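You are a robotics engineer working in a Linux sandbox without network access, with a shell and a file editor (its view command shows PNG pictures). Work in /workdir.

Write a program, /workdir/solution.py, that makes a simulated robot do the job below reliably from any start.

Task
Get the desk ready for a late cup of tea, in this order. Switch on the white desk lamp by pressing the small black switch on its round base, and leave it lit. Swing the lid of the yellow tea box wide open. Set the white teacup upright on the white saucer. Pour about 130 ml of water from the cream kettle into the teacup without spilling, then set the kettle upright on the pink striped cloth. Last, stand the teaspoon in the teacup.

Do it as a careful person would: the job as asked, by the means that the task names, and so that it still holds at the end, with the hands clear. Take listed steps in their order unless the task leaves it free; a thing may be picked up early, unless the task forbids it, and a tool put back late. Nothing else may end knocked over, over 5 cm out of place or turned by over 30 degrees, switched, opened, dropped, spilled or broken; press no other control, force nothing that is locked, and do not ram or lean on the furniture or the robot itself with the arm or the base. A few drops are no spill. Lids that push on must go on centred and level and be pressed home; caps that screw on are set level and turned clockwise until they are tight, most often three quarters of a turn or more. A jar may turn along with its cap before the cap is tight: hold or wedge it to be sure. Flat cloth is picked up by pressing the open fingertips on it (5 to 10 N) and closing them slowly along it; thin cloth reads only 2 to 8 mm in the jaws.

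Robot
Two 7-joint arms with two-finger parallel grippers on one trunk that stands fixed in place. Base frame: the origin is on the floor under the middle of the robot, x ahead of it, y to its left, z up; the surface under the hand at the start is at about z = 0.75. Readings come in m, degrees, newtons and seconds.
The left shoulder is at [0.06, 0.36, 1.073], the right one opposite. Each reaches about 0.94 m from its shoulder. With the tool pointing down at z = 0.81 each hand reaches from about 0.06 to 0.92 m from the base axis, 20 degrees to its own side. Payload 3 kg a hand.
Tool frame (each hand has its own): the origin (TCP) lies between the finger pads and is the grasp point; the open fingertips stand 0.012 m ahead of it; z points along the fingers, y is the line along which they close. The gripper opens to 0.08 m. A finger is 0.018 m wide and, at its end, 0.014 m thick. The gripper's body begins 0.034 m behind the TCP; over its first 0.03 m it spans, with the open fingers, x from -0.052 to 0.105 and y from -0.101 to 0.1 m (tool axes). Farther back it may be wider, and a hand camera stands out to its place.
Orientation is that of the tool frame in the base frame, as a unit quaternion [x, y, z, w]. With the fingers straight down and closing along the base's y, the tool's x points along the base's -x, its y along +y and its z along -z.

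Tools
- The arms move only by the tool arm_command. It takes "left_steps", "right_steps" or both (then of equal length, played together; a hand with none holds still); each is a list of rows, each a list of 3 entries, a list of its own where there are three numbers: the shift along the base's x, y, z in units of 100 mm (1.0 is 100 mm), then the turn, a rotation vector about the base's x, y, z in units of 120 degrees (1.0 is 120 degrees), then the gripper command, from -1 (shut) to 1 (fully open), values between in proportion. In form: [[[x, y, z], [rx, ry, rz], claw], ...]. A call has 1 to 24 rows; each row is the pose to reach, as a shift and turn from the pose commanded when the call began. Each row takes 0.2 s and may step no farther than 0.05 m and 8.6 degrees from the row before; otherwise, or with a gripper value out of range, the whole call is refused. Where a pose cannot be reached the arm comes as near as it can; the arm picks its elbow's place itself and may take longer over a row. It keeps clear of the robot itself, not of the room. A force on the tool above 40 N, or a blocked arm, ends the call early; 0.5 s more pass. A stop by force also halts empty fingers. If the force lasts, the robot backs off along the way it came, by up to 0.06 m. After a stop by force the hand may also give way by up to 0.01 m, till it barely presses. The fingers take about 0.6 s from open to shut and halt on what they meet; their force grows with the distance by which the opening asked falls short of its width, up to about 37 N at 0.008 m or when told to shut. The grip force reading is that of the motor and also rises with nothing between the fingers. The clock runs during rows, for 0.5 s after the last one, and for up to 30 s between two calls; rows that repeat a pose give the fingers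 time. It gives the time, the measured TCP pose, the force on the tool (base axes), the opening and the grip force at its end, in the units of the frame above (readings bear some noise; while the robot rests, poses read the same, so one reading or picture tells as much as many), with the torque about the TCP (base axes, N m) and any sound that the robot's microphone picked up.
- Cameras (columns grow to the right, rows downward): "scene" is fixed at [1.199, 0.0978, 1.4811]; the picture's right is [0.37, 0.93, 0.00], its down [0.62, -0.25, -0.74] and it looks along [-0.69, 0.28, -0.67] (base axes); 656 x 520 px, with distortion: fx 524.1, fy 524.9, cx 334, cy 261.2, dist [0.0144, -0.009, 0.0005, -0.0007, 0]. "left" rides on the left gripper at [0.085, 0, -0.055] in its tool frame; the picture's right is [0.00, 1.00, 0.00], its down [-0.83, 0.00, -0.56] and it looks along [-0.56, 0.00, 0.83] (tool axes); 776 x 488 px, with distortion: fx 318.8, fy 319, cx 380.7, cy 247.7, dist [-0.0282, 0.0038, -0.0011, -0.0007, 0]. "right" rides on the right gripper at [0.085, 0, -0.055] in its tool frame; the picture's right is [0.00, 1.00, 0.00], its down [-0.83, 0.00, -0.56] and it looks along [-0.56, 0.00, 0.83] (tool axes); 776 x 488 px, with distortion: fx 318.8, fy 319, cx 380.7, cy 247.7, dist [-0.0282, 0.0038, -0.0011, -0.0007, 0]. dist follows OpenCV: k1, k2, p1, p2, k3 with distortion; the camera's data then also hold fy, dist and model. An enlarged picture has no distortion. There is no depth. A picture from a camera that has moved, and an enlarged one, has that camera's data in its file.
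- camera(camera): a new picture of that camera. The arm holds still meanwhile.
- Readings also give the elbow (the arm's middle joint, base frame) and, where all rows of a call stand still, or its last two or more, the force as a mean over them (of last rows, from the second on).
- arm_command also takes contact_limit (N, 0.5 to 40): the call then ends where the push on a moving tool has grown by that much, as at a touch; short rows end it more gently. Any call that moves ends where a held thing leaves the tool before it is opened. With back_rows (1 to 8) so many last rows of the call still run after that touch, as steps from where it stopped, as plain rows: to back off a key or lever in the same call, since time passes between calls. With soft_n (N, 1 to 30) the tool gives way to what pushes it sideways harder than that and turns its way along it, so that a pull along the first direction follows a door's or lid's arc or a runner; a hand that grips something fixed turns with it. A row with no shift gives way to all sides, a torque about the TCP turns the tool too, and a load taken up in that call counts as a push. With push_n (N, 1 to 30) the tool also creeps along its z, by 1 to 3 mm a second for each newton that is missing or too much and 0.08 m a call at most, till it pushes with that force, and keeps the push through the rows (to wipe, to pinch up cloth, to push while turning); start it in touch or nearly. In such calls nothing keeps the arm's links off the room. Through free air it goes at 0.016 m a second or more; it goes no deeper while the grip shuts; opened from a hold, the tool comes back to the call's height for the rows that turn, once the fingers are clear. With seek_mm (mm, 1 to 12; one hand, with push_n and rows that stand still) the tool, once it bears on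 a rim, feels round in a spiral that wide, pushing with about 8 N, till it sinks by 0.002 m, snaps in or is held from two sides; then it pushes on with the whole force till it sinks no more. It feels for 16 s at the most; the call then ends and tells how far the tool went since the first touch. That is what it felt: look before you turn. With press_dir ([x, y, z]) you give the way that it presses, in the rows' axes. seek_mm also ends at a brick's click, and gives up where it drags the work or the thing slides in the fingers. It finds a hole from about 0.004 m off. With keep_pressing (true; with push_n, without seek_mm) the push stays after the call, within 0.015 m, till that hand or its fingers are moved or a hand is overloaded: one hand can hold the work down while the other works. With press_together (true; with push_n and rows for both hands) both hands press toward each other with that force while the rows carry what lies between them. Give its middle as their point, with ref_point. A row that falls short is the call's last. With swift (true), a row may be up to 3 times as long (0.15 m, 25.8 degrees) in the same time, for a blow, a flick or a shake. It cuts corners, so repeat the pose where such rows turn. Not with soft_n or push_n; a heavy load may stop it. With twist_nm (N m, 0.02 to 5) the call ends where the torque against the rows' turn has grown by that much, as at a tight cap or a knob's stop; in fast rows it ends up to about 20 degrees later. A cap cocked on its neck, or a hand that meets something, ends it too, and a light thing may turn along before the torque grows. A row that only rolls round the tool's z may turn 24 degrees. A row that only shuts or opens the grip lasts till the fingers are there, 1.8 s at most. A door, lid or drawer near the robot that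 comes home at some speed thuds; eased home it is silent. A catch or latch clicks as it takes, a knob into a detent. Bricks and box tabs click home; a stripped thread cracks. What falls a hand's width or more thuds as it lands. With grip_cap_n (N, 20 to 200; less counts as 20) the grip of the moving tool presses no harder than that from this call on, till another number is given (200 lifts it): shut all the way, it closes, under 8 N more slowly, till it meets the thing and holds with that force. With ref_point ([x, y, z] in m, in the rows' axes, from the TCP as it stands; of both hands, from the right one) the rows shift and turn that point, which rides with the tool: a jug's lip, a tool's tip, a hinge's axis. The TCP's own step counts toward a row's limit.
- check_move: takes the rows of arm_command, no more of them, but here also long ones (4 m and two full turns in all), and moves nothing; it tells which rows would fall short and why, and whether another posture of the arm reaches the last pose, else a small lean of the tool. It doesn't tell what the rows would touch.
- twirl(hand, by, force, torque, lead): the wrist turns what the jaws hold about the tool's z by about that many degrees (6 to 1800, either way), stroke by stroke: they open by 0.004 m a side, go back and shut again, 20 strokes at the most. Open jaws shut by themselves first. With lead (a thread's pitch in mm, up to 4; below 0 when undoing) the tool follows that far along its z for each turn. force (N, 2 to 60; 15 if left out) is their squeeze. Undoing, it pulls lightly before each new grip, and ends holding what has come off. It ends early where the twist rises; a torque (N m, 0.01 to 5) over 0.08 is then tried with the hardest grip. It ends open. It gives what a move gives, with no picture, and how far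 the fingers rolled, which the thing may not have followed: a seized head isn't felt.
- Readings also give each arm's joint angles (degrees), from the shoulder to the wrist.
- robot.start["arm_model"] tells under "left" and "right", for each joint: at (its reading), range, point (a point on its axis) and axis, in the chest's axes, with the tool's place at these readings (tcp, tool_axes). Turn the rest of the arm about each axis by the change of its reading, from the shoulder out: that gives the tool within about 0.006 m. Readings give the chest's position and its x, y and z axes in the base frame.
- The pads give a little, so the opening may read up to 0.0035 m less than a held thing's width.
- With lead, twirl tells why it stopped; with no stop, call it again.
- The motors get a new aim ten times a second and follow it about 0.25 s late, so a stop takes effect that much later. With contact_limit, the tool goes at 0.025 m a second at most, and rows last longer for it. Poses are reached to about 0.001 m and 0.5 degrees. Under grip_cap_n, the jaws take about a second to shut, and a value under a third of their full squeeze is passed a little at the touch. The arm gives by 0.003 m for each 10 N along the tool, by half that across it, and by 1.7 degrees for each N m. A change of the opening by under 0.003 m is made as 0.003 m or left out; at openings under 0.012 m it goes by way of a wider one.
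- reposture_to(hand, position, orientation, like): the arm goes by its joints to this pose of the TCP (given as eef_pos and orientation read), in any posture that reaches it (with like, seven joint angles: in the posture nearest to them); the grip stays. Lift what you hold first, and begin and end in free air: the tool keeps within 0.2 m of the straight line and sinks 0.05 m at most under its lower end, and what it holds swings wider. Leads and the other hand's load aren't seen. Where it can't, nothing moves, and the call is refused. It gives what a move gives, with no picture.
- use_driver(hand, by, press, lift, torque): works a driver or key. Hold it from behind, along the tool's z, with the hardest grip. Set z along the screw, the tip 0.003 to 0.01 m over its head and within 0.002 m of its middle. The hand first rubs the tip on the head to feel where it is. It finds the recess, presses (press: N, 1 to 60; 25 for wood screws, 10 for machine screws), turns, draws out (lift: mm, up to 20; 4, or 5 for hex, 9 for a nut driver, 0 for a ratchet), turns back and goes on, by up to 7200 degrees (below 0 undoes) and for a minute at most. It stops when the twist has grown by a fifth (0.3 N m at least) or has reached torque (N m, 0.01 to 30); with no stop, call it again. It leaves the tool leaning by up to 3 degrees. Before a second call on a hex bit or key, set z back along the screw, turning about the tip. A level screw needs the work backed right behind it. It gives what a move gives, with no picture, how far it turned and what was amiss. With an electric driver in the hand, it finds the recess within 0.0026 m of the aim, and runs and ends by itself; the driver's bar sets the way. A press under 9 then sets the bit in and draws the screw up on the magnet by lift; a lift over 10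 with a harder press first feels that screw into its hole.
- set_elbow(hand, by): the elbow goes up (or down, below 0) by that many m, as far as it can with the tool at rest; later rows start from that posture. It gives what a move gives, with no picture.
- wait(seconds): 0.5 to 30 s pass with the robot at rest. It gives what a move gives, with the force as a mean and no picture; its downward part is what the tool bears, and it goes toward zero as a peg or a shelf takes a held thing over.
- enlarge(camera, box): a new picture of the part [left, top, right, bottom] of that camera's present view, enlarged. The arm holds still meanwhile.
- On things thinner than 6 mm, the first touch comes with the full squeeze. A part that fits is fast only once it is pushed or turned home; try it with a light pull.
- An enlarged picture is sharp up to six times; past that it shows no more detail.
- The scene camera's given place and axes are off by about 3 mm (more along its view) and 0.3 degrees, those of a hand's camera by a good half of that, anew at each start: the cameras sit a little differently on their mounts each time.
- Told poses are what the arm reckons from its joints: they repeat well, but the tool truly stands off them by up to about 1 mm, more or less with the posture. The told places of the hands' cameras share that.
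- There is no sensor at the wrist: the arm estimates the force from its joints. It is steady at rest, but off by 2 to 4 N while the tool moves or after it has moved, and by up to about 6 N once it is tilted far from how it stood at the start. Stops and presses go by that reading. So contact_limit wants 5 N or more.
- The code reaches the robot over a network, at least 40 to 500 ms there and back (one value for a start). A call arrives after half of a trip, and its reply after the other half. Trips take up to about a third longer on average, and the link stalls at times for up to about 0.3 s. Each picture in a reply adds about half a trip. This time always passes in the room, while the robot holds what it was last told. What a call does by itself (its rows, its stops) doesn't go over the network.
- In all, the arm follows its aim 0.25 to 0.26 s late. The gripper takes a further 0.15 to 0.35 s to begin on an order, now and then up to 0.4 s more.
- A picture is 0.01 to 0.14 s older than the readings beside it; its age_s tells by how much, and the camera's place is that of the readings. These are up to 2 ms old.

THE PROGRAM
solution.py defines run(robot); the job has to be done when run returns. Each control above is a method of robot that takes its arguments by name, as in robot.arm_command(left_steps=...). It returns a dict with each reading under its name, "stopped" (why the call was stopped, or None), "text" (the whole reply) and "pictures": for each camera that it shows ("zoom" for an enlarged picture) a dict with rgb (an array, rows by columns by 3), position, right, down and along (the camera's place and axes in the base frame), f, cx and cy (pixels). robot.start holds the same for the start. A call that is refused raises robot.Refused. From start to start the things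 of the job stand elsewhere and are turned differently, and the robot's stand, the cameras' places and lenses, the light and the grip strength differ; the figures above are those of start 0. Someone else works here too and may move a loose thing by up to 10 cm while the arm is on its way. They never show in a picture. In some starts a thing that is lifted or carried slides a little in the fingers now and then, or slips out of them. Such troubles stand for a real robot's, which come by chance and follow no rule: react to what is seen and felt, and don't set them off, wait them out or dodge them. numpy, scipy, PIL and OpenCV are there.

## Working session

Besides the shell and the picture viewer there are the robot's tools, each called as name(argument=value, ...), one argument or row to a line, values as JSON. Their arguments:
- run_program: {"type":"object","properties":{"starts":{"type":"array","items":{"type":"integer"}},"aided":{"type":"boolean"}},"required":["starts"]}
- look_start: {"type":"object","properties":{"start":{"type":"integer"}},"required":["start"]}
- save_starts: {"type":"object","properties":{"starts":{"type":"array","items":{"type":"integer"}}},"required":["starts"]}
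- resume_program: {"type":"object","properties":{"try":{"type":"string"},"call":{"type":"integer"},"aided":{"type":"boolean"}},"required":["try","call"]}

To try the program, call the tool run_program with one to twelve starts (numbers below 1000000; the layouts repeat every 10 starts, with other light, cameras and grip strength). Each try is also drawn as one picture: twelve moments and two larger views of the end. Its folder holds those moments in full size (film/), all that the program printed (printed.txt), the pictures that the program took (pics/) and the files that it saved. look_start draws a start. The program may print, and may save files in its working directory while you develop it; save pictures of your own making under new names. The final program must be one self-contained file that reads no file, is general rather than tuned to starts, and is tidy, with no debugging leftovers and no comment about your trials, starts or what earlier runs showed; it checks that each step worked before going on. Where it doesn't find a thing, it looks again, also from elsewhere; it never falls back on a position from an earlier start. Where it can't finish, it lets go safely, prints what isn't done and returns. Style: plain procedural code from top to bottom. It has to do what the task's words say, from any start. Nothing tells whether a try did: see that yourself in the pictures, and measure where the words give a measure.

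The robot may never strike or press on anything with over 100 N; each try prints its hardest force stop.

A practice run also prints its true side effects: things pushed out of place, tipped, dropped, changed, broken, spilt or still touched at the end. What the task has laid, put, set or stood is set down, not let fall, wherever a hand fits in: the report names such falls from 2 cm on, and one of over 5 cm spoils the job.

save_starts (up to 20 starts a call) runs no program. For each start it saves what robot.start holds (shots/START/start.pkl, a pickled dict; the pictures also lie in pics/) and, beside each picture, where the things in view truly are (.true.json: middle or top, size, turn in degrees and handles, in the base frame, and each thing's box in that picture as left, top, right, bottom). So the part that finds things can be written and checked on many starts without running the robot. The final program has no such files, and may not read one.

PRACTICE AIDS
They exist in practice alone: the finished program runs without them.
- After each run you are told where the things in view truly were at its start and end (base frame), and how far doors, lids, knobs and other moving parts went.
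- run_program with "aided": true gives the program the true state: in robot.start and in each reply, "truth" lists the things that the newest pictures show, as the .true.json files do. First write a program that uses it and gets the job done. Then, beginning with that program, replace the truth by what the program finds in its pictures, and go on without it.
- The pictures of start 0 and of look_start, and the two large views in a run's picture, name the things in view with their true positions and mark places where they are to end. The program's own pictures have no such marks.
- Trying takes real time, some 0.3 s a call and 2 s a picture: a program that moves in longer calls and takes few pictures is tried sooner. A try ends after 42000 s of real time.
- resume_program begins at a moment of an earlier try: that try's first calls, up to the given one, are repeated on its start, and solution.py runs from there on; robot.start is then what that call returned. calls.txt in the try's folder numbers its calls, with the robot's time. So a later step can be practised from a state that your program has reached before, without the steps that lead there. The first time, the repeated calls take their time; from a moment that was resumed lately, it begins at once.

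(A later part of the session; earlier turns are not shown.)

```bash
cd /workdir; cat dev/src/m_hands.py dev/src/n_steps.py
```

```text
# ---------------------------------------------------------------- what the steps share

def camera_pose(eye, target, down):
    """The tool's pose that puts its camera at eye, looking at target, with this way down in the picture."""
    along = unit(target - eye)
    down = unit(down - along * (down @ along))
    axes = np.column_stack([np.cross(down, along), down, along]) @ CAMERA_AXES.T
    return eye - axes @ CAMERA_PLACE, axes


def lookouts(hand, eyes, target, cost):
    """Plans, best first, that point the hand's camera at target and leave the scene camera its view."""
    choices = []
    for eye in eyes:
        across = unit(np.cross(UP, target - eye) + 1e-6)
        choices += [dict(pose=camera_pose(eye, target, down), cost=cost(eye) + extra)
                    for down, extra in ((UP + 0.1 * np.cross(across, UP), 0), (across, 0.1), (-across, 0.1))]
    plans = open_plans(choices, hands=(hand,), seeds=6, floor=0.1)
    watched = np.array([target] + [pose[0] + 0.04 * UP for pose in state["things"].values()])
    for plan in plans:
        centres, radii = arm_balls(hand, plan["first"][None])
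        hidden = sight_gap(state["scene eye"][None], watched, centres[0], radii)[0].min(axis=1) < 0.05
        plan["cost"] += 0.3 * hidden[0] + 0.15 * hidden[1:].sum()
    return sorted(plans, key=worth, reverse=True)


def go_home(hand):
    """Take the arm high up on its own side, where its camera overlooks the desk."""
    arm = state[hand]
    if "home" not in arm:
        side = 1 if hand == "left" else -1
        known = [pose[0] for pose in state["things"].values()] or [np.array([0.55, 0, DESK])]
        eyes = [np.array([x, side * y, z]) for x in (0.15, 0.25, 0.35) for y in (0.5, 0.58, 0.66) for z in (1.3, 1.4)]
        plans = lookouts(hand, eyes, np.mean(known, axis=0), lambda eye: eye[0] - abs(eye[1]))
        if not plans:
            raise Failed(f"no resting place for the {hand} arm")
        arm["home"] = plans[0]["first"]
    if np.abs(posture(hand) - arm["home"]).max() > 0.1:
        travel(hand, arm["home"])


def best(plans, what):
    if not plans:
        raise Failed(f"no way to {what}")
    return plans[0]


def approach(name, planner, plans=None):
    """Take a hand to where its plan begins, and look at the thing from there and from each of the plan's stations.

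    Gives the plan and a function that moves a planned pose along with where the thing turned out to be.
    """
    for _ in range(5):
        plan, thought = best(plans or planner(), f"get at the {name}"), state["things"][name]
        hand, way_back, plans = plan["hand"], [], None

        def follow_thing(pose):
            return joined(state["things"][name], joined(inverse(thought), pose))

        set_jaws(hand, plan["opening"])
        travel(hand, plan["first"])
        for station in [None, *plan.get("stations", ())]:
            if station is not None:
                way_back.insert(0, pose_of(hand))
                move(hand, follow_thing(station))
            if not look_closely(name, hand) or not near(follow_thing(plan["aim"]), plan["aim"], 0.02, np.radians(15)):
                break
        else:
            return plan, follow_thing
        if way_back:
            move(hand, *way_back)
        go_home(hand)
        survey(name)
    raise Failed(f"the {name} was never where it had been seen")


def plan_grasp(name, grips, stations):
    """Plans that end with the open fingers round the thing.

    Each of the grips is a dict: the tool's pose in the thing's frame, a cost and perhaps the nudge that the
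    closing fingers give the thing. A station lies so far back and up from the grip.
    """
    choices = []
    for option in grips:
        aim = joined(joined(state["things"][name], option.get("nudge", UNMOVED)), option["grip"])
        first, *others = [raised(backed(aim, back), up) for back, up in stations]
        choices.append(dict(option, pose=first, stations=others, aim=aim, opening=OPENINGS[name]))
    plans = open_plans(choices, seeds=max(16, 500 // len(choices)), opening=OPENINGS[name])
    return extend(plans, "in", lambda plan: [dict(way=[*plan["stations"], plan["aim"]])],
                  touching=(name,), floor=None, opening=OPENINGS[name])


def plan_carry(plans, name, leg, options, count=30, touching=()):
    """Add a leg with the thing in the hand; options(plan, its pose) lists dicts with the thing's stops."""
    def tool_options(plan):
        return [{**option, leg + " stops": option["stops"], "way": [joined(stop, plan["grip"]) for stop in option["stops"]]}
                for option in options(plan, joined(plan["pose"], inverse(plan["grip"])))]

    return extend(plans, leg, tool_options, count, touching=touching, gone=(name,), floor=None,
                  opening=np.mean(WIDTHS[name]), load=lambda plan: load_of(name, plan["grip"]))


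def plan_release(plans, name, touching=()):
    return extend(plans, "out", lambda plan: [dict(way=[backed(plan["pose"], 0.07)])],
                  touching=touching, gone=(name,), floor=None, opening=OPENINGS[name])


def plan_held(hand):
    return plan_from_here(hand, grip=state[hand]["grip"])


def grasp(name, planner, plans=None):
    """Take a thing in the fingers. Gives the plan and the function that fits its poses to the thing."""
    plan, follow_thing = approach(name, planner, plans)
    hand, aim = plan["hand"], follow_thing(plan["aim"])
    if name == "spoon":
        if glide(hand, raised(aim, -0.005), step=0.001, contact_limit=6):
            move(hand, raised(pose_of(hand), 0.0015))
    else:
        move(hand, aim, step=0.008, contact_limit=10)
    if not WIDTHS[name][0] < set_jaws(hand, 0) < WIDTHS[name][1]:
        set_jaws(hand, OPENINGS[name])
        raise Failed(f"the fingers missed the {name}")
    grip = joined(inverse(joined(state["things"][name], plan.get("nudge", UNMOVED))), pose_of(hand))
    state[hand].update(holds=name, trail=[pose_of(hand)], grip=grip, load=load_of(name, grip))
    return plan, follow_thing


def check_hold(hand):
    """Make sure that the thing is still in the fingers, and see how it sits in them now."""
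    arm = state[hand]
    name = arm["holds"]
    if not WIDTHS[name][0] < reading(hand, "width") < WIDTHS[name][1]:
        arm["trail"] = []
        raise Failed(f"the {name} slipped out of the fingers")
    look_at_load(hand)
    arm["load"] = load_of(name, arm["grip"])


def held_pose(hand):
    return joined(pose_of(hand), inverse(state[hand]["grip"]))


def carry(hand, *poses, **options):
    """Take what the hand holds through these poses of its own, on a way that has to be free."""
    way = [joined(pose, state[hand]["grip"]) for pose in poses]
    move(hand, *way, **options)
    state[hand]["trail"] += way


def lower(hand, pose, spare=0.008):
    """Let what the hand holds down on to its pose, or that much deeper, until it touches."""
    glide(hand, raised(joined(pose, state[hand]["grip"]), -spare), step=0.0015, contact_limit=6)


def let_go(hand):
    """Open the fingers and draw them back."""
    arm = state[hand]
    name = arm["holds"]
    state["things"][name] = held_pose(hand)
    arm.update(holds=None, load=np.zeros((0, 4)), trail=[])
    set_jaws(hand, OPENINGS[name], rows=5)
    move(hand, backed(pose_of(hand), 0.07), step=0.008)


def withdraw(hand):
    """After a failed attempt: put back what the hand holds, the way it came, and take the hand clear."""
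    arm = state[hand]
    if arm["holds"]:
        if arm["trail"]:
            glide(hand, *arm["trail"][::-1], step=0.008, angle=0.04, contact_limit=20)
        let_go(hand)
    elif room(hand, posture(hand)[None])[0] < 0.015:
        glide(hand, backed(pose_of(hand), 0.06), step=0.008, contact_limit=15)
    go_home(hand)


def plan_shift(name, grasps, goals, ways, planner, least):
    """Plans to set a thing at one of the goals, where the planner finds more ease than least.

    ways(pose, goal) lists dicts with the thing's stops.
    """
    was, chosen = state["things"][name], []
    for goal in goals:
        plans = plan_release(plan_carry(grasps, name, "shift", lambda plan, pose: ways(pose, goal)), name)
        if plans:
            state["things"][name] = goal
            ease = min(plans[0]["ease"] + 0.3, max([plan["ease"] for plan in planner()], default=0))
            state["things"][name] = was
            if ease > least + 0.1:
                least, chosen = ease, plans
        if least > 0.6:
            break
    return chosen


def make_room(planner, name, shift_planner, wanted):
    """The planner's plans; while they have less ease than wanted, the named thing is shifted first."""
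    plans = planner()
    for _ in range(2):
        ease = plans[0]["ease"] if plans else 0
        shifts = shift_planner(ease) if ease < wanted and name in state["things"] else []
        if not shifts:
            break
        plan, follow_thing = grasp(name, lambda: shift_planner(0), shifts)
        hand, stops = plan["hand"], [follow_thing(stop) for stop in plan["shift stops"]]
        if name == "kettle":
            carry(hand, *stops, step=0.008, angle=0.06, rest=2)
        else:
            carry(hand, *stops[:-1], raised(stops[-1], 0.008), step=0.012, angle=0.08)
            check_hold(hand)
            lower(hand, stops[-1], spare=0.005)
        let_go(hand)
        seen = look_closely(name, hand)
        go_home(hand)
        if not seen:
            survey(name)
        plans = planner()
    return plans


# ---------------------------------------------------------------- the lamp

def plan_lamp():
    """Press with the shut fingers or, for more reach, with the lower finger of the open hand."""
    switch, plans = placed(SWITCH, state["things"]["lamp"]), []
    for opening, leans, rolls in ((0, (0, 15, 30, 42, 52), (0, 160, 180, 200)), (0.08, (45, 52, 60), (160, 175, 185, 200))):
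        choices = []
        for lean, turn, roll in np.radians(list(product(leans, range(0, 360, 15), rolls))):
            fingers = heading(turn) * np.sin(lean) - UP * np.cos(lean)
            axes = spin(fingers, roll) @ tool_axes(fingers, heading(turn + np.pi / 2))
            low = -np.clip(axes[2, :2] / 0.3, -1, 1)
            corner = [0.007 * low[0], np.sign(low[1]) * 0.047 + 0.003 * low[1] if opening else 0.009 * low[1], 0.012]
            aim = switch - axes @ corner, axes
            choices.append(dict(pose=raised(backed(aim, 0.06), 0.015), aim=aim, opening=opening, cost=0.35 * lean + opening))
        plans += extend(open_plans(choices, count=400, seeds=12, opening=opening, floor=0.03), "press",
                        lambda plan: [dict(way=[raised(plan["aim"], 0.01), raised(plan["aim"], -0.004)])],
                        touching=("lamp base",), floor=None, opening=opening)
    return best_plans(plans, 1)


def switch_on_lamp():
    plan, follow_thing = approach("lamp", plan_lamp)
    hand, aim = plan["hand"], follow_thing(plan["aim"])
    start = pose_of(hand)
    for force in (14, 22, 30):
        if lamp_is_lit():
            break
        move(hand, raised(aim, 0.008), step=0.012)
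        glide(hand, raised(aim, -0.018), step=0.0015, contact_limit=force)
        move(hand, raised(aim, 0.01), start, step=0.012)
    go_home(hand)
    if not lamp_is_lit():
        raise Failed("the lamp stayed dark")


# ---------------------------------------------------------------- the tea box

def lid_way(lean, side, push):
    """In the box's frame: tool poses that hook the lid's edge with the fingertips and swing it back."""
    axes = tool_axes([-np.sin(lean), 0, -np.cos(lean)], np.array([0, 1.0, 0]))
    corner = axes @ [0.008, 0, 0.011]
    way = [(0.037, 0.039), (0.03 - push, 0.039), (0.03 - push, 0.048)]
    for angle in np.radians(np.arange(10, 115, 13)):
        radius = np.interp(angle, np.radians([0, 30, 60, 114]), [0.06, 0.055, 0.052, 0.045])
        way.append((HINGE[0] - push + radius * np.cos(angle - 0.03), HINGE[2] + radius * np.sin(angle - 0.03)))
    way += [(-0.03, 0.105), (0, 0.14)]
    return [(np.array([x, side, z]) - corner, axes) for x, z in way]


def plan_lid():
    choices = []
    for lean in np.radians([12, 20, 30, 40, 48]):
        for side in (0, -0.012, 0.012):
            way = [joined(state["things"]["box"], pose) for pose in lid_way(lean, side, 0.004)]
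            choices.append(dict(pose=raised(backed(way[0], 0.03), 0.04), aim=way[1], swing=way, opening=0,
                                cost=abs(lean - 0.75) + 25 * abs(side)))
    return extend(open_plans(choices, seeds=40, opening=0, gone=("lid",)), "swing", lambda plan: [dict(way=plan["swing"])],
                  touching=("box",), gone=("lid",), floor=None, opening=0)


def open_tea_box():
    plan, follow_thing = approach("box", plan_lid, make_room(plan_lid, "cup", plan_cup_shift, 0.05))
    hand, way = plan["hand"], [follow_thing(pose) for pose in plan["swing"]]
    state["lid open"] = True
    move(hand, way[0], step=0.008, contact_limit=10)
    glide(hand, way[1], step=0.002, contact_limit=6)
    move(hand, *way[2:-2], step=0.003, rest=2, contact_limit=15)
    move(hand, *way[-2:], step=0.01)
    opened = lid_angle(hand)
    go_home(hand)
    if opened < np.radians(95):
        raise Failed(f"the lid is open by {np.degrees(opened):.0f} degrees only")


# ---------------------------------------------------------------- the cup

def plan_cup_grasp():
    """Grips from above on the cup's wall, away from its handle."""
    grips = [dict(grip=(heading(turn) * 0.0405 + UP * 0.053, tool_axes(-UP - 0.15 * heading(turn), side * heading(turn))),
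                  cost=0.1 * max(0, np.cos(turn))) for turn, side in product(np.radians(range(60, 301, 20)), (1, -1))]
    return plan_grasp("cup", grips, ((0.07, 0), (0.028, 0)))


def plan_cup_shift(least):
    """Plans that set the cup a little farther from the tea box."""
    cup, goals = state["things"]["cup"], []
    for distance, turn in product((0.05, 0.09), np.radians([0, 40, -40, 80, -80])):
        goal = standing(cup[0] + distance * heading(bearing(cup[0] - state["things"]["box"][0]) + turn), yaw_of(cup))
        if desk_is_bare([point for point in placed(ring(0.04, 0, 10), goal) if np.linalg.norm(point - cup[0]) > 0.05]):
            goals.append(goal)
    return plan_shift("cup", plan_cup_grasp(), goals, lambda pose, goal: [dict(stops=[raised(pose, 0.02), raised(goal, 0.02), goal])],
                      plan_lid, least)


def plan_cup_way(plans):
    """Add the way on to the saucer: low over the desk, straight or round what stands between."""
    goal = state["things"]["saucer"][0]

    def over(plan, cup):
        yaw, aside, found = yaw_of(cup), np.cross(UP, unit(goal - cup[0] + 1e-6)), []
        to_kettle = unit(state["things"].get("kettle", cup)[0] - goal + 1e-6)
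        for height, detour, turn in product((0.034, 0.125), (0, -0.06, 0.06, -0.13, 0.13), (0, -0.7, 0.7, -1.5, 1.5)):
            stops = [standing(cup[0], yaw, height), standing((cup[0] + goal) / 2 + detour * aside, yaw + turn / 2, height),
                     standing(goal, yaw + turn, height), standing(goal, yaw + turn, 0.034)]
            crowding = max(0, heading(yaw + turn) @ to_kettle - 0.3)
            found.append(dict(stops=stops, cost=5 * height + abs(detour) + 0.1 * abs(turn) + 0.6 * crowding))
        return found

    plans = plan_carry(plans, "cup", "over", over, touching=("saucer",))
    plans = plan_carry(plans, "cup", "on", lambda plan, cup: [dict(stops=[raised(cup, -0.028)])], touching=("saucer",))
    return plan_release(plans, "cup", touching=("saucer",))


def cup_is_on_saucer(within):
    return np.linalg.norm((state["things"]["cup"][0] - state["things"]["saucer"][0])[:2]) < within


def set_cup_on_saucer():
    hand = grasp("cup", lambda: plan_cup_way(plan_cup_grasp()))[0]["hand"]
    state["free spots"].append(state["things"]["cup"][0])
    carry(hand, raised(held_pose(hand), 0.015), step=0.005)
    for _ in range(4):
        check_hold(hand)
        survey("saucer", hand)
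        carry(hand, *best(plan_cup_way(plan_held(hand)), "carry the cup to the saucer")["over stops"], step=0.012, angle=0.06)
        check_hold(hand)
        if look_closely("saucer", hand) and np.linalg.norm((state["things"]["saucer"][0] - held_pose(hand)[0])[:2]) < 0.02:
            break
    else:
        raise Failed("the saucer was never where it had been seen")
    seat = standing(state["things"]["saucer"][0], yaw_of(held_pose(hand)), WELL)
    carry(hand, raised(seat, 0.02), raised(seat, 0.008), step=0.006)
    lower(hand, seat)
    let_go(hand)
    seen = look_closely("cup", hand) and look_closely("saucer", hand)
    go_home(hand)
    if not seen or not cup_is_on_saucer(0.008):
        raise Failed("the cup does not stand in the middle of the saucer")
```

```bash
cd /workdir; cat dev/src/o_kettle.py dev/src/p_pour.py dev/src/q_spoon.py
```

```text
# ---------------------------------------------------------------- the kettle

# The fingers hold the full kettle only near its balance, so it is rocked on to its toe and
# carried tipped forward, well short of where it pours.
CARRY_TILT = np.radians(46)
CARRY_HEIGHT = 0.055


def kettle_grips():
    """Grips on the upright of the handle, from either side, closing in the handle's plane."""
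    bar, grips = unit([-0.055, 0, 1]), []
    for side in (1, -1):
        for pitch, skew in np.radians([(0, 20), (0, 30), (15, 23), (30, 26)]):
            level = side * np.array([0, 1.0, 0]) * np.cos(skew) - np.cross([0, 1, 0], bar) * np.sin(skew)
            fingers = level * np.cos(pitch) - bar * np.sin(pitch)
            for camera_up in (1, -1) if pitch == 0 else (1,):
                axes = tool_axes(fingers, camera_up * np.cross(level, bar))
                grips.append(dict(grip=(np.array([0.125, 0, 0.14]) - 0.003 * fingers, axes),
                                  cost=0.3 * pitch + (skew - 0.35) + 0.15 * (camera_up < 0)))
    return grips


def carry_stops(kettle, goal, turn, rise):
    """The kettle's poses from where it hangs until its toe is at goal, turned, and arching by rise."""
    toe, yaw = placed(TOE, kettle), yaw_of(kettle)
    return [tipped(TOE, toe + part * (goal - toe) + rise * min(1, 3 * part, 3 - 3 * part) * UP, yaw + part * turn, CARRY_TILT)
            for part in np.linspace(0, 1, 7)[1:]]


def pouring(yaw, tilt, clearance):
    """The kettle's pose with its spout over the cup, as low as the cup and the toe's clearance allow."""
    cup = state["things"]["cup"][0]
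    over_toe = (spin([0, 1, 0], -tilt) @ (SPOUT - TOE))[2] + 0.008
    height = max(DESK + clearance + over_toe, cup[2] + 0.084)
    return tipped(SPOUT, np.r_[cup[:2], height] + 0.02 * heading(yaw), yaw, tilt)


def plan_kettle():
    return plan_lift(plan_grasp("kettle", kettle_grips(), ((0.1, 0.04), (0.06, 0), (0.03, 0))))


def plan_lift(plans):
    def options(plan, kettle):
        toe, yaw, found = placed(TOE, kettle), yaw_of(kettle), []
        for turn in np.radians([0, -25, 25, -50, 50]):
            stops = [tipped(TOE, toe, yaw + turn * np.clip(1.5 * part - 0.3, 0, 1), CARRY_TILT * part)
                     for part in np.linspace(0, 1, 7)[1:]]
            found.append(dict(stops=stops + [raised(stops[-1], CARRY_HEIGHT)], cost=0.4 * abs(turn)))
        return found

    return plan_pour(plan_carry(plans, "kettle", "lift", options, count=20))


def plan_pour(plans):
    def over(plan, kettle):
        found = []
        for turn in np.radians(np.arange(-200, 201, 20)):
            yaw = yaw_of(kettle) + turn
            goal = placed(TOE, pouring(yaw, CARRY_TILT, CARRY_HEIGHT))
            found += [dict(stops=carry_stops(kettle, goal, turn, rise), cost=0.05 * abs(turn) + 2 * rise) for rise in (0, 0.07)]
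        return found

    def tilting(plan, kettle):
        yaw = yaw_of(kettle)
        clearance = 0.014 if desk_is_bare(placed(ring(0.05, 0, 8, (0.17, 0)), standing(state["things"]["cup"][0], yaw))) else 0.044
        stops = [pouring(yaw, tilt, clearance) for tilt in np.radians([46, 55, 65, 75, 84, 65, 46])]
        return [dict(stops=stops + [kettle], clearance=clearance, cost=5 * clearance)]

    plans = plan_carry(plans, "kettle", "over", over, count=100)
    rim = placed(ring(0.035, 0.06, 8), state["things"]["cup"])
    for plan in plans:
        centres, radii = arm_balls(plan["hand"], plan["joints"][None], 0.026, load_of("kettle", plan["grip"]))
        plan["cost"] += 0.3 * (sight_gap(state["scene eye"][None], rim, centres[0], radii).min() < 0.01)
    return plan_rest(plan_carry(plans, "kettle", "pour", tilting, count=20, touching=("cup",)))


def plan_rest(plans):
    cloth = state["things"]["cloth"][0] + 0.005 * UP

    def over(plan, kettle):
        found = []
        for turn in np.radians(np.arange(-160, 161, 20)):
            goal = placed(TOE, standing(cloth, yaw_of(kettle) + turn, CARRY_HEIGHT))
            handle = cloth + 0.11 * heading(yaw_of(kettle) + turn)
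            crowding = sum(max(0, 0.25 - np.linalg.norm(handle - state["things"][name][0])) for name in ("spoon", "cup")
                           if name in state["things"])
            found += [dict(stops=carry_stops(kettle, goal, turn, rise), cost=0.05 * abs(turn) + 2 * (rise + crowding))
                      for rise in (0, 0.07)]
        return found

    def landing(plan, kettle):
        toe = np.r_[placed(TOE, kettle)[:2], cloth[2]]
        return [dict(stops=[tipped(TOE, toe, yaw_of(kettle), tilt) for tilt in np.linspace(CARRY_TILT, 0, 6)])]

    plans = plan_carry(plan_carry(plans, "kettle", "rest", over, count=100), "kettle", "land", landing)
    return plan_release(plans, "kettle")


def plan_kettle_turn(least):
    """Plans that turn the kettle where it stands, by the top of its handle."""
    kettle, grips = state["things"]["kettle"], []
    for lean, roll, side in product(np.radians([0, 15, 30]), np.radians([0, -22, 22]), (1, -1)):
        axes = spin([1, 0, 0], roll) @ tool_axes([-np.sin(lean), 0, -np.cos(lean)], np.array([0, side, 0.0]))
        grips.append(dict(grip=(np.array([0.088, 0, 0.181]) - 0.002 * axes[:, 2], axes), cost=0.2 * lean + 0.4 * abs(roll)))
    goals = [standing(kettle[0], yaw_of(kettle) + turn) for turn in np.radians([35, -35, 65, -65, 95, -95, 125, -125, 160, -160])]

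    def ways(pose, goal):
        turn = wrap(yaw_of(goal) - yaw_of(pose))
        return [dict(stops=[standing(goal[0], yaw_of(pose) + part * turn) for part in np.linspace(0, 1, 13)[1:]])]

    return plan_shift("kettle", plan_grasp("kettle", grips, ((0.07, 0), (0.03, 0))), goals, ways, plan_kettle, least)


def lift_kettle():
    plan, follow_thing = grasp("kettle", plan_kettle, make_room(plan_kettle, "kettle", plan_kettle_turn, 0.45))
    state["free spots"].append(state["things"]["kettle"][0])
    carry(plan["hand"], *[follow_thing(stop) for stop in plan["lift stops"]], step=0.012, angle=0.045, rest=2)
    return plan["hand"]


def bring_kettle_to_cup(hand):
    """Gives the plan that the pouring is to follow."""
    for _ in range(4):
        check_hold(hand)
        survey("cup", "saucer")
        if not cup_is_on_saucer(0.025):
            raise Failed("the cup no longer stands on the saucer")
        plan, cup = best(plan_pour(plan_held(hand)), "bring the kettle to the cup"), state["things"]["cup"]
        carry(hand, *plan["over stops"], step=0.014, angle=0.06, rest=2)
        check_hold(hand)
        survey("cup")
        if np.linalg.norm(state["things"]["cup"][0] - cup[0]) < 0.015:
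            return plan
    raise Failed("the cup was never where it had been seen")


def set_kettle_on_cloth(hand):
    for _ in range(4):
        check_hold(hand)
        survey("cloth")
        plan, cloth = best(plan_rest(plan_held(hand)), "bring the kettle to the cloth"), state["things"]["cloth"]
        carry(hand, *plan["rest stops"], step=0.014, angle=0.06, rest=2)
        check_hold(hand)
        survey("cloth")
        if np.linalg.norm(state["things"]["cloth"][0] - cloth[0]) < 0.02:
            break
    landing = plan["land stops"]
    carry(hand, raised(landing[0], 0.012), step=0.008, angle=0.03)
    lower(hand, landing[0], spare=0.012)
    toe, yaw = placed(TOE, held_pose(hand)), yaw_of(landing[0])
    carry(hand, *[tipped(TOE, toe, yaw, tilt) for tilt in np.linspace(CARRY_TILT, 0.05, 8)[1:]], step=0.012, angle=0.045)
    carry(hand, tipped(TOE, toe, yaw, 0), angle=0.015, rest=2)
    let_go(hand)
    look_closely("kettle", hand)
    go_home(hand)


def pour_and_rest():
    hand = lift_kettle()
    pour(hand, bring_kettle_to_cup(hand))
    set_kettle_on_cloth(hand)


# ---------------------------------------------------------------- pouring

WATER = 130
# Water goes on running for about this long after the last weighing.
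RUN_ON = 1.2


def weighing(hand):
    """A time and the load then, in grams. Its zero shifts with each move, so only changes at rest count."""
    reply = note(state["robot"].wait(seconds=0.5))
    return reply["clock"] - 0.25, -reading(hand, "mean force")[2] / 0.00981


def flow_of(weighings):
    times, loads = np.array(weighings).T
    return max(0.0, -np.polyfit(times - times[0], loads, 1)[0])


def pour(hand, plan):
    """Tip the kettle step by step, and weigh what runs out while it is held still."""
    yaw, tilt = yaw_of(plan["over stops"][-1]), np.radians(50)
    flow, flow_before, last_time = 0.0, 0.0, 0.0
    while state["poured"] + RUN_ON * flow < WATER and tilt < np.radians(79):
        carry(hand, pouring(yaw, tilt, plan["clearance"]), step=0.008, angle=0.03, rest=1)
        weighings = [weighing(hand) for _ in range(2)]
        flow = flow_of(weighings)
        before = state["poured"] + (flow + flow_before) / 2 * (weighings[0][0] - last_time if last_time else 0)
        while True:
            amount = before + weighings[0][1] - weighings[-1][1]
            if amount + RUN_ON * flow >= WATER or (flow < 7 and len(weighings) > 2) or flow + state["poured"] < 3:
                break
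            weighings.append(weighing(hand))
            flow = flow_of(weighings[-4:])
        if state["poured"] or weighings[0][1] - weighings[-1][1] > 6:
            state["poured"], flow_before, last_time = amount, flow, weighings[-1][0]
        log('tilt', round(np.degrees(tilt),1), 'poured %.0f flow %.1f'%(state["poured"], flow), np.round(weighings,1).tolist())
        watch()
        tilt += np.radians(1.5 if state["poured"] else 2.5)
    state["poured"] += RUN_ON * flow
    carry(hand, pouring(yaw, tilt - np.radians(12), plan["clearance"]), step=0.02, angle=0.08, rest=4)
    watch()
    carry(hand, plan["over stops"][-1], step=0.01, angle=0.05)


# ---------------------------------------------------------------- the spoon

def plan_spoon_grasp(kinds):
    """Grips from above on the spoon's handle. Fingers that stand askew turn the spoon as they close.

    A kind is a side (1 has the camera over the handle, -1 over the bowl) and the fingers' lean towards the bowl.
    """
    grips, spot = [], np.array([-0.024, 0, 0])
    for skew in np.radians([0, 22, -22, 42, -42]):
        nudge = spot - spin(UP, skew) @ spot, spin(UP, skew)
        if skew and not desk_is_bare(placed(ring(0.015, 0, 8, (0.055, 0)), joined(state["things"]["spoon"], nudge))):
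            continue
        for side, lean in kinds:
            lean = np.radians(lean)
            axes = tool_axes([np.sin(lean), 0, -np.cos(lean)], np.array([0, side, 0.0]))
            place = spot + (0.001 + 0.009 * abs(np.sin(lean))) * UP - 0.012 * axes[:, 2]
            grips.append(dict(grip=(place, axes), nudge=nudge, cost=0.5 * abs(lean - 0.2) + 0.5 * abs(skew)))
    return plan_grasp("spoon", grips, ((0.07, 0), (0.02, 0)))


def spoon_in_cup(yaw, pitch, height=0.0):
    """The spoon's pose with its tip on the cup's floor and its handle raised by pitch."""
    return tipped(SPOON_TIP, state["things"]["cup"][0] + (0.009 + height) * UP + 0.006 * heading(yaw), yaw, -pitch)


def plan_spoon():
    return plan_spoon_way(plan_spoon_grasp([(1, 0), (1, 12), (1, 22), (-1, 22), (-1, 30)]))


def plan_spoon_way(plans):
    def over(plan, spoon):
        tip, yaw, found = placed(SPOON_TIP, spoon), yaw_of(spoon), []
        for turn, height in product(np.radians(range(-180, 181, 20)), (0.1, 0.17)):
            above = spoon_in_cup(yaw + turn, np.radians(58), 0.08)
            goal = placed(SPOON_TIP, above)
            stops = [tipped(SPOON_TIP, np.r_[(tip + part * (goal - tip))[:2], DESK + height], yaw + part * turn, -part * np.radians(58))
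                     for part in np.linspace(0, 1, 5)]
            found.append(dict(stops=stops + [above], cost=0.05 * abs(turn) + 2 * height))
        return found

    def into(plan, spoon):
        return [dict(stops=[spoon_in_cup(yaw_of(spoon), np.radians(pitch)) for pitch in (58, 54)])]

    plans = plan_carry(plan_carry(plans, "spoon", "over", over), "spoon", "into", into, touching=("cup", "saucer"))
    return plan_release(plans, "spoon", touching=("cup",))


def plan_spoon_shift(least):
    """Plans that lay the spoon where the kettle or the cup stood."""
    def ways(spoon, goal):
        middle = (spoon[0] + goal[0]) / 2
        aside, yaw = np.cross(UP, unit(goal[0] - spoon[0] + 1e-6)), yaw_of(spoon) + wrap(yaw_of(goal) - yaw_of(spoon)) / 2
        return [dict(stops=[raised(spoon, height), standing(middle + detour * aside, yaw, height), raised(goal, height), goal], cost=height)
                for height, detour in ((0.09, 0), (0.09, 0.12), (0.09, -0.12), (0.25, 0))]

    goals = [standing(spot, yaw_of(state["things"]["spoon"]) + turn)
             for turn in np.radians([0, 45, -45, 90, -90, 135, -135, 179]) for spot in state["free spots"][::-1]]
    grasps = plan_spoon_grasp([(side, side * lean) for side in (1, -1) for lean in (-30, -15, 0, 12, 22)])
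    return plan_shift("spoon", grasps, goals, ways, plan_spoon, least)


def stand_spoon_in_cup():
    hand = grasp("spoon", plan_spoon, make_room(plan_spoon, "spoon", plan_spoon_shift, 0.25))[0]["hand"]
    carry(hand, raised(held_pose(hand), 0.015), step=0.005)
    for _ in range(4):
        check_hold(hand)
        survey("cup")
        cup = state["things"]["cup"]
        stops = best(plan_spoon_way(plan_held(hand)), "bring the spoon to the cup")["over stops"]
        carry(hand, *stops, step=0.015, angle=0.08)
        check_hold(hand)
        if look_closely("cup", hand) and np.linalg.norm(state["things"]["cup"][0] - cup[0]) < 0.015:
            break
    else:
        raise Failed("the cup was never where it had been seen")
    yaw = yaw_of(stops[-1])
    carry(hand, *[spoon_in_cup(yaw, np.radians(58), height) for height in (0.08, 0.012)], step=0.008)
    carry(hand, spoon_in_cup(yaw, np.radians(54)), step=0.003, angle=0.02, rest=2)
    let_go(hand)
    stands = spoon_stands(hand)
    go_home(hand)
    if not stands:
        raise Failed("the spoon does not stand in the cup")
```

```bash
cd /workdir; cat dev/stub.py dev/e20.py dev/truth.py dev/off.py dev/pv.py dev/exp.sh dev/tclose.py dev/tclose.sh dev/tfind.py dev/tfind.sh dev/plans.py
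```

```text
def desk_is_bare(p): return True
import pickle,json
DUMP=[]
def shot(cam,tag):
    r=note(state['robot'].camera(camera=cam)); pic=r['pictures'][cam]
    DUMP.append(dict(cam=cam,tag=tag,position=list(map(float,pic['position'])),truth=dict(TR),lid=state['lid open'],
        arms={h:dict(q=posture(h),pose=pose_of(h),width=float(reading(h,'width')),holds=state[h]['holds'],grip=state[h].get('grip')) for h in HANDS}))
    pickle.dump(DUMP,open('dump.pkl','wb')); return pic
def refresh(*names):
    T=true_things()
    for n in names or T:
        if n in T and n not in (state['left']['holds'],state['right']['holds']): state['things'][n]=T[n]
def survey(*names):
    for cam in ('scene',)+tuple(n for n in names if n in HANDS): shot(cam,'survey '+' '.join(names))
    refresh()
def look_closely(name,hand):
    shot(hand,'close '+name); refresh(name); return True
def say(tag,*names):
    log(tag,*[{k:v for k,v in TR[n].items() if k in('centre','yaw','tilt','now','foot_top_z')} for n in names])
FULL={'cup':'teacup','kettle':'kettle','spoon':'teaspoon'}
def look_at_load(hand):
    n=state[hand]['holds']; shot(hand,'load '+n); p=held_pose(hand)
    say('load %s w %.4f F %s T %s believed %s yaw %.0f tilt %.0f'%(n,reading(hand,'width'),reading(hand,'force'),reading(hand,'torque'),placed([{'cup':0.013,'kettle':0.031,'spoon':0}[n],0,{'cup':0.031,'kettle':0.098,'spoon':0.007}[n]],p).round(3),np.degrees(bearing(p[1][:,0])),np.degrees(np.arccos(p[1][2,2].clip(-1,1)))),FULL[n])
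def lamp_is_lit():
    shot('scene','lit?'); state['presses']=state.get('presses',0)+1; r=state['readings']; say('lit?','desk lamp switch'); return state['presses']>1
def lid_angle(hand):
    shot(hand,'lid angle'); say('lid','tea box lid','tea box'); refresh('box'); return np.radians(TR['tea box lid']['now'])
def spoon_stands(hand):
    shot(hand,'spoon stands'); say('spoon','teaspoon','teacup'); return True
def watch():
    if state['poured']: pz('scene',state['robot'].start['pictures']['scene'],state['things']['cup'][0]+0.04*UP,0.085)
def log(*a):
    with open('log.txt','a') as f: print('[%.1f s, %.0f real]'%(state['readings']['clock'],time.time()-T0),*a,file=f)
T0=time.time()
_play=play
def play(hand,poses,**o):
    s=_play(hand,poses,**o); r=state['readings']
    extra=[l for l in r['text'].split('\n') if not l.startswith(('left_','right_','chest','clock','stops so','hardest')) and 'joints allow' not in l]
    if extra: log('     ',[e[:70] for e in extra],'F',reading(hand,'force'),'off',(1000*(pose_of(hand)[0]-poses[-1][0])).round(1))
    return s
_best=best
def best(plans,what):
    p=_best(plans,what); log('  plan',what,p['hand'],'ease %.2f cost %.2f nudge %.0f'%(p['ease'],p['cost'],np.degrees(yaw_of(p.get('nudge',UNMOVED))))); return p
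_weighing=weighing
def weighing(hand):
    w=_weighing(hand); r=state['readings']
    log('   W',r[hand+'_mean force'],r[hand+'_force'],r[hand+'_torque'],[l for l in r['text'].split('\n') if 'heard' in l]); return w
def run(robot):
    begin(robot)
    for h in HANDS: go_home(h)
    for c in ('scene',)+HANDS: shot(c,'home')
    for step in (switch_on_lamp,open_tea_box,set_cup_on_saucer,pour_and_rest,stand_spoon_in_cup):
        for attempt in range(3):
            say(step.__name__); ok=True
            try: step()
            except Failed as e:
                print('FAILED',step.__name__,e); log('FAILED',e); ok=False
                for h in HANDS: withdraw(h)
            for c in ('scene',)+HANDS: shot(c,'home')
            watch(); refresh(); say('   after','kettle','teacup')
            if ok or (step is pour_and_rest and state['poured']): break
        if not ok: break
    print('poured',state['poured'],'real',time.time()-T0)


# ---- dev only
import time
TR={}
_note=note
def note(reply):
    for t in reply.get('truth',[]) or []: TR[t['name']]=t
    return _note(reply)
def true_things(T=None):
    T=T or TR; out={}
    def f(n,name,off):
        if n in T:
            a=np.radians(T[n]['yaw']); out[name]=standing((np.array(T[n]['centre'])-off*heading(a))[:2],a,T[n]['foot_top_z'][0]-DESK)
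    f('kettle','kettle',0.031); f('teacup','cup',0.013); f('saucer','saucer',0); f('teaspoon','spoon',0)
    if 'dish cloth' in T:
        c=np.array(T['dish cloth']['corners']); out['cloth']=standing(c.mean(axis=0)[:2],bearing(c[1]-c[0]))
    l=T.get('tea box lid')
    if l:
        fr=-unit(np.cross(l['axis'],UP)); a=bearing(fr); out['box']=standing((np.array(l['pivot'])+0.030*fr)[:2],a)
        if 'tea box' in T:
            b=np.radians(T['tea box']['yaw']); a=b+np.round((a-b)/(np.pi/2))*np.pi/2
            out['box']=standing(np.array(T['tea box']['centre'][:2]),a)
    if 'desk lamp switch' in T and l:
        if 'lampyaw' not in state: state['lampyaw']=np.round(a/(np.pi/4))*(np.pi/4)-np.radians(55)
        ya=state['lampyaw']; sw=np.array(T['desk lamp switch']['centre'])
        out['lamp']=standing((sw-0.055*heading(ya+np.radians(58)))[:2],ya)
    return out
def begin(robot):
    state.update({'robot':robot,'random':np.random.default_rng(0),'things':{},'lid open':False,'free spots':[],'poured':0}); note(robot.start)
    learn_arms(robot.start if 'arm_model' in robot.start else ARMS); state['things'].update(true_things())
    for h in HANDS: state[h]['opening']=float(reading(h,'width'))
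    state['scene eye']=np.array((robot.start['pictures'] if 'scene' in robot.start.get('pictures',{}) else robot.camera(camera='scene')['pictures'])['scene']['position'])
def snap(cam='scene'):
    return note(state['robot'].camera(camera=cam))['pictures'][cam]
def weigh(h,tag=''):
    r=note(state['robot'].wait(seconds=1.0)); print(tag,'F',r[h+'_mean force'],'T',r[h+'_torque'],'w',r[h+'_width'],'gf',r[h+'_grasp_force'],'t',r['clock'])
def pz(cam,pic,P,rad):
    d=np.asarray(P,float)-pic['position']; z=d@pic['along']; c=np.array([pic['cx']+pic['f']*(d@pic['right'])/z,pic['cy']+pic['f']*(d@pic['down'])/z]); s=pic['f']*rad/z
    H,W=pic['rgb'].shape[:2]
    box=[int(max(0,c[0]-s)),int(max(0,c[1]-s)),int(min(W,c[0]+s)),int(min(H,c[1]+s))]
    return note(state['robot'].enlarge(camera=cam,box=box))['pictures']['zoom']
ARMS={'arm_model': {'left': {'at': [32.52, -4.5, 4.87, 114.24, 0.42, 70.22, 37.25], 'range': [[-164.0, 164.0], [-99.0, 99.0], [-164.0, 164.0], [6.0, 174.0], [-164.0, 164.0], [-33.0, 179.0], [-209.0, 119.0]], 'point': [[0.06, 0.36, 0.0], [0.06, 0.36, 0.0], [0.0391, 0.3733, 0.315], [0.1044, 0.3234, 0.3215], [0.414, 0.0873, 0.2693], [0.414, 0.0873, 0.2693], [0.4841, 0.034, 0.1623]], 'axis': [[0.0, 0.0, -1.0], [0.5376, 0.8432, 0.0], [0.0661, -0.0421, -0.9969], [0.607, 0.7947, 0.0067], [-0.7493, 0.5695, 0.338], [0.605, 0.7962, -0.0003], [-0.0002, 0.0005, 1.0]], 'slides': [False, False, False, False, False, False, False], 'tcp': [0.4841, 0.034, 0.0623], 'tool_axes': [[-1.0, -0.0003, -0.0002], [-0.0003, 1.0, -0.0005], [0.0002, -0.0005, -1.0]]}, 'right': {'at': [1.83, -35.05, 1.13, 150.73, 0.98, 64.26, 2.54], 'range': [[-164.0, 164.0], [-99.0, 99.0], [-164.0, 164.0], [6.0, 174.0], [-164.0, 164.0], [-33.0, 179.0], [-209.0, 119.0]], 'point': [[0.06, -0.36, 0.0], [0.06, -0.36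, 0.0], [-0.1214, -0.3658, 0.2587], [-0.0539, -0.362, 0.3061], [0.3275, -0.3447, 0.214], [0.3275, -0.3447, 0.214], [0.4155, -0.3407, 0.1071]], 'axis': [[0.0, 0.0, 1.0], [-0.0319, 0.9995, 0.0], [-0.574, -0.0183, 0.8187], [-0.048, 0.9988, -0.0113], [0.9004, 0.0384, -0.4334], [-0.0406, 0.9992, 0.0041], [0.0008, 0.0042, -1.0]], 'slides': [False, False, False, False, False, False, False], 'tcp': [0.4156, -0.3403, 0.0071], 'tool_axes': [[-1.0, 0.0037, -0.0008], [0.0037, 1.0, 0.0042], [0.0008, 0.0042, -1.0]]}}, 'chest position': [0.0, -0.0001, 1.073], 'chest axes': [[1.0, 0.0, 0.0], [0.0, 1.0, 0.0], [0.0, 0.0, 1.0]]}
import sys; sys.path.insert(0,"/workdir/dev")
import pickle,json,glob,os
for f in sorted(glob.glob('/workdir/dev/src/[a-y]_*.py'))+['/workdir/dev/truth.py']+(['/workdir/dev/stub.py'] if os.environ.get('STUB','1')=='1' else []): exec(compile(open(f).read(),f,'exec'))
np.set_printoptions(precision=3,suppress=True,linewidth=200)
class Refused(Exception): pass
class Fake:
    Refused=Refused
    def __init__(s,i):
        s.start=pickle.load(open(f'/workdir/shots/{i}/start.pkl','rb')); s.start['truth']=[t for c in ('scene','left','right') for t in json.load(open(f'/workdir/shots/{i}/pics/000_{c}.true.json'))['things']]
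def load_start(i):
    state.clear(); TR.clear(); r=Fake(i); begin(r); return r
def put(hand,q):
    R=dict(state['readings']); p,a=tool_pose(hand,q); R[hand+'_joint angles']=np.degrees(q); R[hand+'_eef_pos']=p; R[hand+'_orientation']=Rotation.from_matrix(a).as_quat(); state['readings']=R
def fake_travel(hand,goal):
    route=find_route(hand,goal) or find_route(hand,goal,0.012)
    if not route: print('   NO ROUTE',hand)
    put(hand,goal); return route
_extend=extend
def verbose():
    global extend
    def extend(plans,leg,options,count=30,**kw):
        out=_extend(plans,leg,options,count,**kw); print('      ',leg,len(plans),'->',len(out),'best ease %.2f'%max([p['ease'] for p in out] or [0]),'(in %.2f)'%max([p['ease'] for p in plans] or [0])); return out
def why(hand,q,opening=None,load=None,gone=()):
    c,r=arm_balls(hand,q[None],opening,load); c=c[0]; out=[]
    for n,cy in obstacles().items():
        if n in gone: continue
        g=np.array([cylinder_gap(c[9:],*y)-r[9:] for y in cy]); k=np.unravel_index(g.argmin(),g.shape)
        if g.min()<0.03: out.append((n,int(k[0]),int(k[1])+9,round(float(g.min())*1000)))
    return out,'lim',int(np.degrees(limit_room(hand,q))),'low',int(1000*(c[9:,2]-r[9:]-DESK).min())
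def trace(p,leg,q,pose,**kw):
    tr,able=follow(p['hand'],q[None],[[pose,*p[leg]]])
    for k in range(0,tr.shape[1],max(1,tr.shape[1]//10)): print('   ',k,np.degrees(tr[0,k]).round(),why(p['hand'],tr[0,k],**kw))
exec(open('/workdir/dev/off.py').read())
from grid import load
import time
def run_pics(run):
    D=pickle.load(open(f'/workdir/runs/{run}/dump.pkl','rb')); P=[p for p in sorted(glob.glob(f'/workdir/runs/{run}/pics/*.png')) if 'zoom' not in p and '/000_' not in p]
    return list(zip(D,P))
RUNS=['027_start2']+['028_start%d'%i for i in (10,11,13,14,15,16,17,18,19)]+['029_start%d'%i for i in range(20,30)]
def enter(d):
    """set the state to that of a dump entry; gives the true things"""
    R=dict(state['readings'])
    for h in HANDS:
        a=d['arms'][h]; R[h+'_joint angles']=np.degrees(a['q']); R[h+'_eef_pos']=a['pose'][0]; R[h+'_orientation']=Rotation.from_matrix(a['pose'][1]).as_quat(); R[h+'_width']=a['width']
        state[h].update(holds=a['holds'],grip=a['grip'],opening=a['width'])
    state['readings']=R; T=true_things(d['truth']); state['things']=dict(T)
    SHAPES['box']=box_shape(np.radians(d['truth']['tea box lid']['now'])); state['lid open']=d['lid']
    return T
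def draw(im,view,name,pose,s=1,col=(0,0,255),count=900,probes=False):
    p,c,sh=expected(view,name,pose,count)
    for q,k in zip((pixels(view,placed(p,pose))+0.5)*s-0.5,c):
        if k<DIRECTIONS: cv2.circle(im,tuple(np.round(q*8).astype(int)),5,col,-1,cv2.LINE_AA,3)
        elif probes: cv2.circle(im,tuple(np.round(q).astype(int)),0,(0,255,0),-1)
def crop(pic,view,items,size=380,pad=1.25,label=''):
    s=3; im=cv2.resize(pic['rgb'][:,:,::-1],None,fx=s,fy=s,interpolation=cv2.INTER_CUBIC); name,pose=items[0][:2]
    q=pixels(view,placed(outline(name,placed(view['eye'],inverse(pose)))[0],pose)); q=np.clip(q,0,view['size'])
    c=(q.min(0)+q.max(0))/2; r=max((q.max(0)-q.min(0)).max()/2*pad,20); k=size/(2*r)
    M=np.array([[k,0,size/2-k*c[0]],[0,k,size/2-k*c[1]]]); im=cv2.warpAffine(pic['rgb'][:,:,::-1].copy(),M,(size,size),flags=cv2.INTER_CUBIC)
    for it,col in zip(items,((0,0,255),(0,255,0),(255,0,0))):
        p,ch,sh=expected(view,it[0],it[1],500)
        for x in pixels(view,placed(p[ch<DIRECTIONS],it[1]))*k+M[:,2]: cv2.circle(im,tuple(np.round(x*8).astype(int).tolist()),4,col,-1,cv2.LINE_AA,3)
    cv2.putText(im,label,(3,12),0,0.4,(0,0,0),3); cv2.putText(im,label,(3,12),0,0.4,(0,255,255),1)
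    return im
def sheet(ims,cols,out='view/a.png'):
    ims=ims+[np.zeros_like(ims[0])]*(-len(ims)%cols); cv2.imwrite('/workdir/'+out,np.vstack([np.hstack(ims[i:i+cols]) for i in range(0,len(ims),cols)]))
def err(p,t): return np.r_[1000*(p[0]-t[0])[:2],np.degrees(wrap(yaw_of(p)-yaw_of(t)))]
#!/bin/bash
# exp.sh experiment.py : solution.py = sources (without main) + dev helpers + experiment
cd /workdir; cat $(ls dev/src/[a-y]_*.py) dev/truth.py "$@" > solution.py; python3 -m py_compile solution.py
exec(open('/workdir/dev/pv.py').read())
out=[]; rng=np.random.default_rng(int(sys.argv[1])); names=sys.argv[2].split(',')
for run in RUNS[int(sys.argv[1])::2]:
    r=load_start(int(run.split('start')[1])); state['things']={}
    for h in HANDS: learn_mount(view_of(r.start['pictures'][h],h))
    for d,p in run_pics(run):
        n=d['tag'][6:]
        if not d['tag'].startswith('close') or n not in names: continue
        T=enter(d); v=view_of(load(p),d['cam']); g={'kettle':[.125,0,0],'lamp':SWITCH,'spoon':[-.024,0,0]}.get(n,[0,0,0])
        if d['truth'].get({'cup':'teacup'}.get(n,''),{}).get('tilt',0)>5: continue
        res=[]
        if d['arms'][d['cam']]['holds']=='spoon': continue
        for dist,turn in ((0.009,0.1),(rng.uniform(0.03,0.1),0.2)):
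            state['things'][n]=standing(T[n][0]+dist*heading(rng.uniform(0,7)),yaw_of(T[n])+rng.uniform(-turn,turn)*(0.4 if n in('kettle','lamp') else 1),T[n][0][2]-DESK)
            t0=time.time(); f=close_sighting(v,n)
            res.append((np.hypot(*(placed(g,f['pose'])-placed(g,T[n]))[:2])*1000,err(f['pose'],T[n])[2]*(n!='saucer'),f['match'],f['seen'],time.time()-t0))
        out.append((p.split('runs/')[1].replace('/pics',''),n,np.array(res)))
pickle.dump(out,open('/tmp/o%s.pkl'%sys.argv[1],'wb'))
cd /workdir; export OMP_NUM_THREADS=1; python3 dev/tclose.py 0 "$@" & python3 dev/tclose.py 1 "$@"; wait
python3 - <<'X'
import pickle,numpy as np
np.set_printoptions(precision=2,suppress=True,linewidth=200)
O=pickle.load(open('/tmp/o0.pkl','rb'))+pickle.load(open('/tmp/o1.pkl','rb'))
for n in dict.fromkeys(o[1] for o in O):
    A=[o for o in O if o[1]==n]
    for k in (0,1):
        R=np.array([o[2][k] for o in A]); ok=(R[:,0]<6)&(abs(R[:,1])<10); acc=(R[:,2]>0.5)&(R[:,3]>0.2)
        print(n,('near','moved')[k],'ok %d/%d'%((ok&acc).sum(),len(R)),'wrong accepted',(acc&~ok).sum(),'err',np.percentile(R[ok,0],[50,90]).round(1),'match',np.percentile(R[ok,2],[0,5,50]),'seen %.2f t %.1f'%(R[ok,3].min(),R[:,4].mean()))
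        for o,a,g in list(filter(lambda x:(x[1]!=x[2]) if k else not (x[1] and x[2]),zip(A,acc,ok)))[:7]: print('      ',o[0][4:-4],o[2][k][:4])
X
exec(open('/workdir/dev/pv.py').read())
out=[]; mode=sys.argv[2]; names=sys.argv[3].split(',') if len(sys.argv)>3 else list(SHAPES)
for run in (RUNS if mode!='start' else list(range(30,60)))[int(sys.argv[1])::2]:
    if mode=='start':
        r=load_start(run); T=dict(state['things']); SHAPES['box']=box_shape(0); V=[view_of(r.start['pictures'][c],c) for c in ('scene','left','right')]
    else:
        load_start(int(run.split('start')[1])); L=run_pics(run)[:3]; V=[]
        for d,p in L: T=enter(d); V.append(view_of(load(p),d['cam']))
        if mode=='scene': V=V[:1]
    state['things']={}
    for n in list(SHAPES)[:7]:
        if n not in T: continue
        if n in names:
            t0=time.time(); F=search(V,n,lambda p:p[...,0]>0); out.append((run,n,[(err(f['pose'],T[n]),f['match'],f['seen'],f['evidence']) for f in F],time.time()-t0,{k:err(v,T[n])[:2] for k,v in T.items()}))
        state['things'][n]=T[n]
pickle.dump(out,open('/tmp/o%s.pkl'%sys.argv[1],'wb'))
cd /workdir; export OMP_NUM_THREADS=1; python3 dev/tfind.py 0 "$@" & python3 dev/tfind.py 1 "$@"; wait
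python3 - <<'X'
import pickle,numpy as np
np.set_printoptions(precision=2,suppress=True,linewidth=200)
O=pickle.load(open('/tmp/o0.pkl','rb'))+pickle.load(open('/tmp/o1.pkl','rb'))
for n in dict.fromkeys(o[1] for o in O):
    A=[o for o in O if o[1]==n]; good=lambda e:np.hypot(*e[:2])<20 and (n in('saucer','cloth') or abs(e[2])<25)
    G=[o[2][0] for o in A if good(o[2][0][0])]; F=[max([f[1] for f in o[2] if np.hypot(*f[0][:2])>40 and f[2]>0.25] or [0]) for o in A]
    print(n,'%d/%d'%(len(G),len(A)),'err',np.percentile([np.hypot(*g[0][:2]) for g in G],[50,100]).round(),'yaw',np.percentile([abs(g[0][2]) for g in G],[50,100]).round(),'match',np.percentile([g[1] for g in G],[0,10,50]),'seen %.2f'%min(g[2] for g in G),'false',np.percentile(F,[50,90,100]),'t %.1f'%np.mean([o[3] for o in A]))
    print('     high false:',[(str(o[0])[-2:],round(float(f[1]),2),round(float(f[2]),1),min((int(np.hypot(*(v-f[0][:2]))),k) for k,v in o[4].items())) for o in A for f in o[2] if np.hypot(*f[0][:2])>40 and f[2]>0.25 and f[1]>0.62][:10])
    for o in A:
        if not good(o[2][0][0]): print('    BAD',o[0],o[2][0][0].round(),np.array(o[2][0][1:]),'true:',[np.array(f[1:]) for f in o[2] if good(f[0])][:1])
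X
exec(open('/workdir/dev/off.py').read())
travel=fake_travel
def show(tag,f):
    t=time.time(); P=f(); t=time.time()-t
    if not P: print('  ',tag,'NONE %.1fs'%t); return
    p=P[0]; print('  ',tag,p['hand'],'ease %.2f cost %.2f n=%d %.1fs'%(p['ease'],p['cost'],len(P),t),np.degrees(p['first']).round(),'nudge %.0f'%np.degrees(yaw_of(p.get('nudge',UNMOVED))),'route',len(find_route(p['hand'],p['first']) or [])); return p
def eased(tag,planner,name,shifter,wanted):
    p=show(tag,planner); e=p['ease'] if p else 0
    if e<wanted:
        q=show('   shift',lambda:shifter(e))
        if q: state['things'][name]=q['shift stops'][-1]; print('       to',state['things'][name][0],np.degrees(yaw_of(state['things'][name])).round(),'top',max(s[0][2] for s in q['shift stops'])); p=show('   then '+tag,planner)
    return p
def whole():
    for h in HANDS: go_home(h)
    T=state['things']
    show('lamp',plan_lamp); eased('lid',plan_lid,'cup',plan_cup_shift,0.05); state['lid open']=True; p=show('cup',lambda: plan_cup_way(plan_cup_grasp()))
    if not p: return
    state['free spots'].append(T['cup'][0]); T['cup']=p['on stops'][-1]
    p=eased('kettle',plan_kettle,'kettle',plan_kettle_turn,0.45)
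    if not p: return
    print('      yaws',[int(np.degrees(yaw_of(p[k+' stops'][-1]))) for k in ('lift','over','rest')],p['grip'][1][:,[0,2]].T.round(1).tolist())
    state['free spots'].append(T['kettle'][0]); T['kettle']=p['land stops'][-1]
    eased('spoon',plan_spoon,'spoon',plan_spoon_shift,0.25)
if __name__=='__main__':
  for i in map(int,sys.argv[1:]):
    load_start(i); print(i); whole()
```

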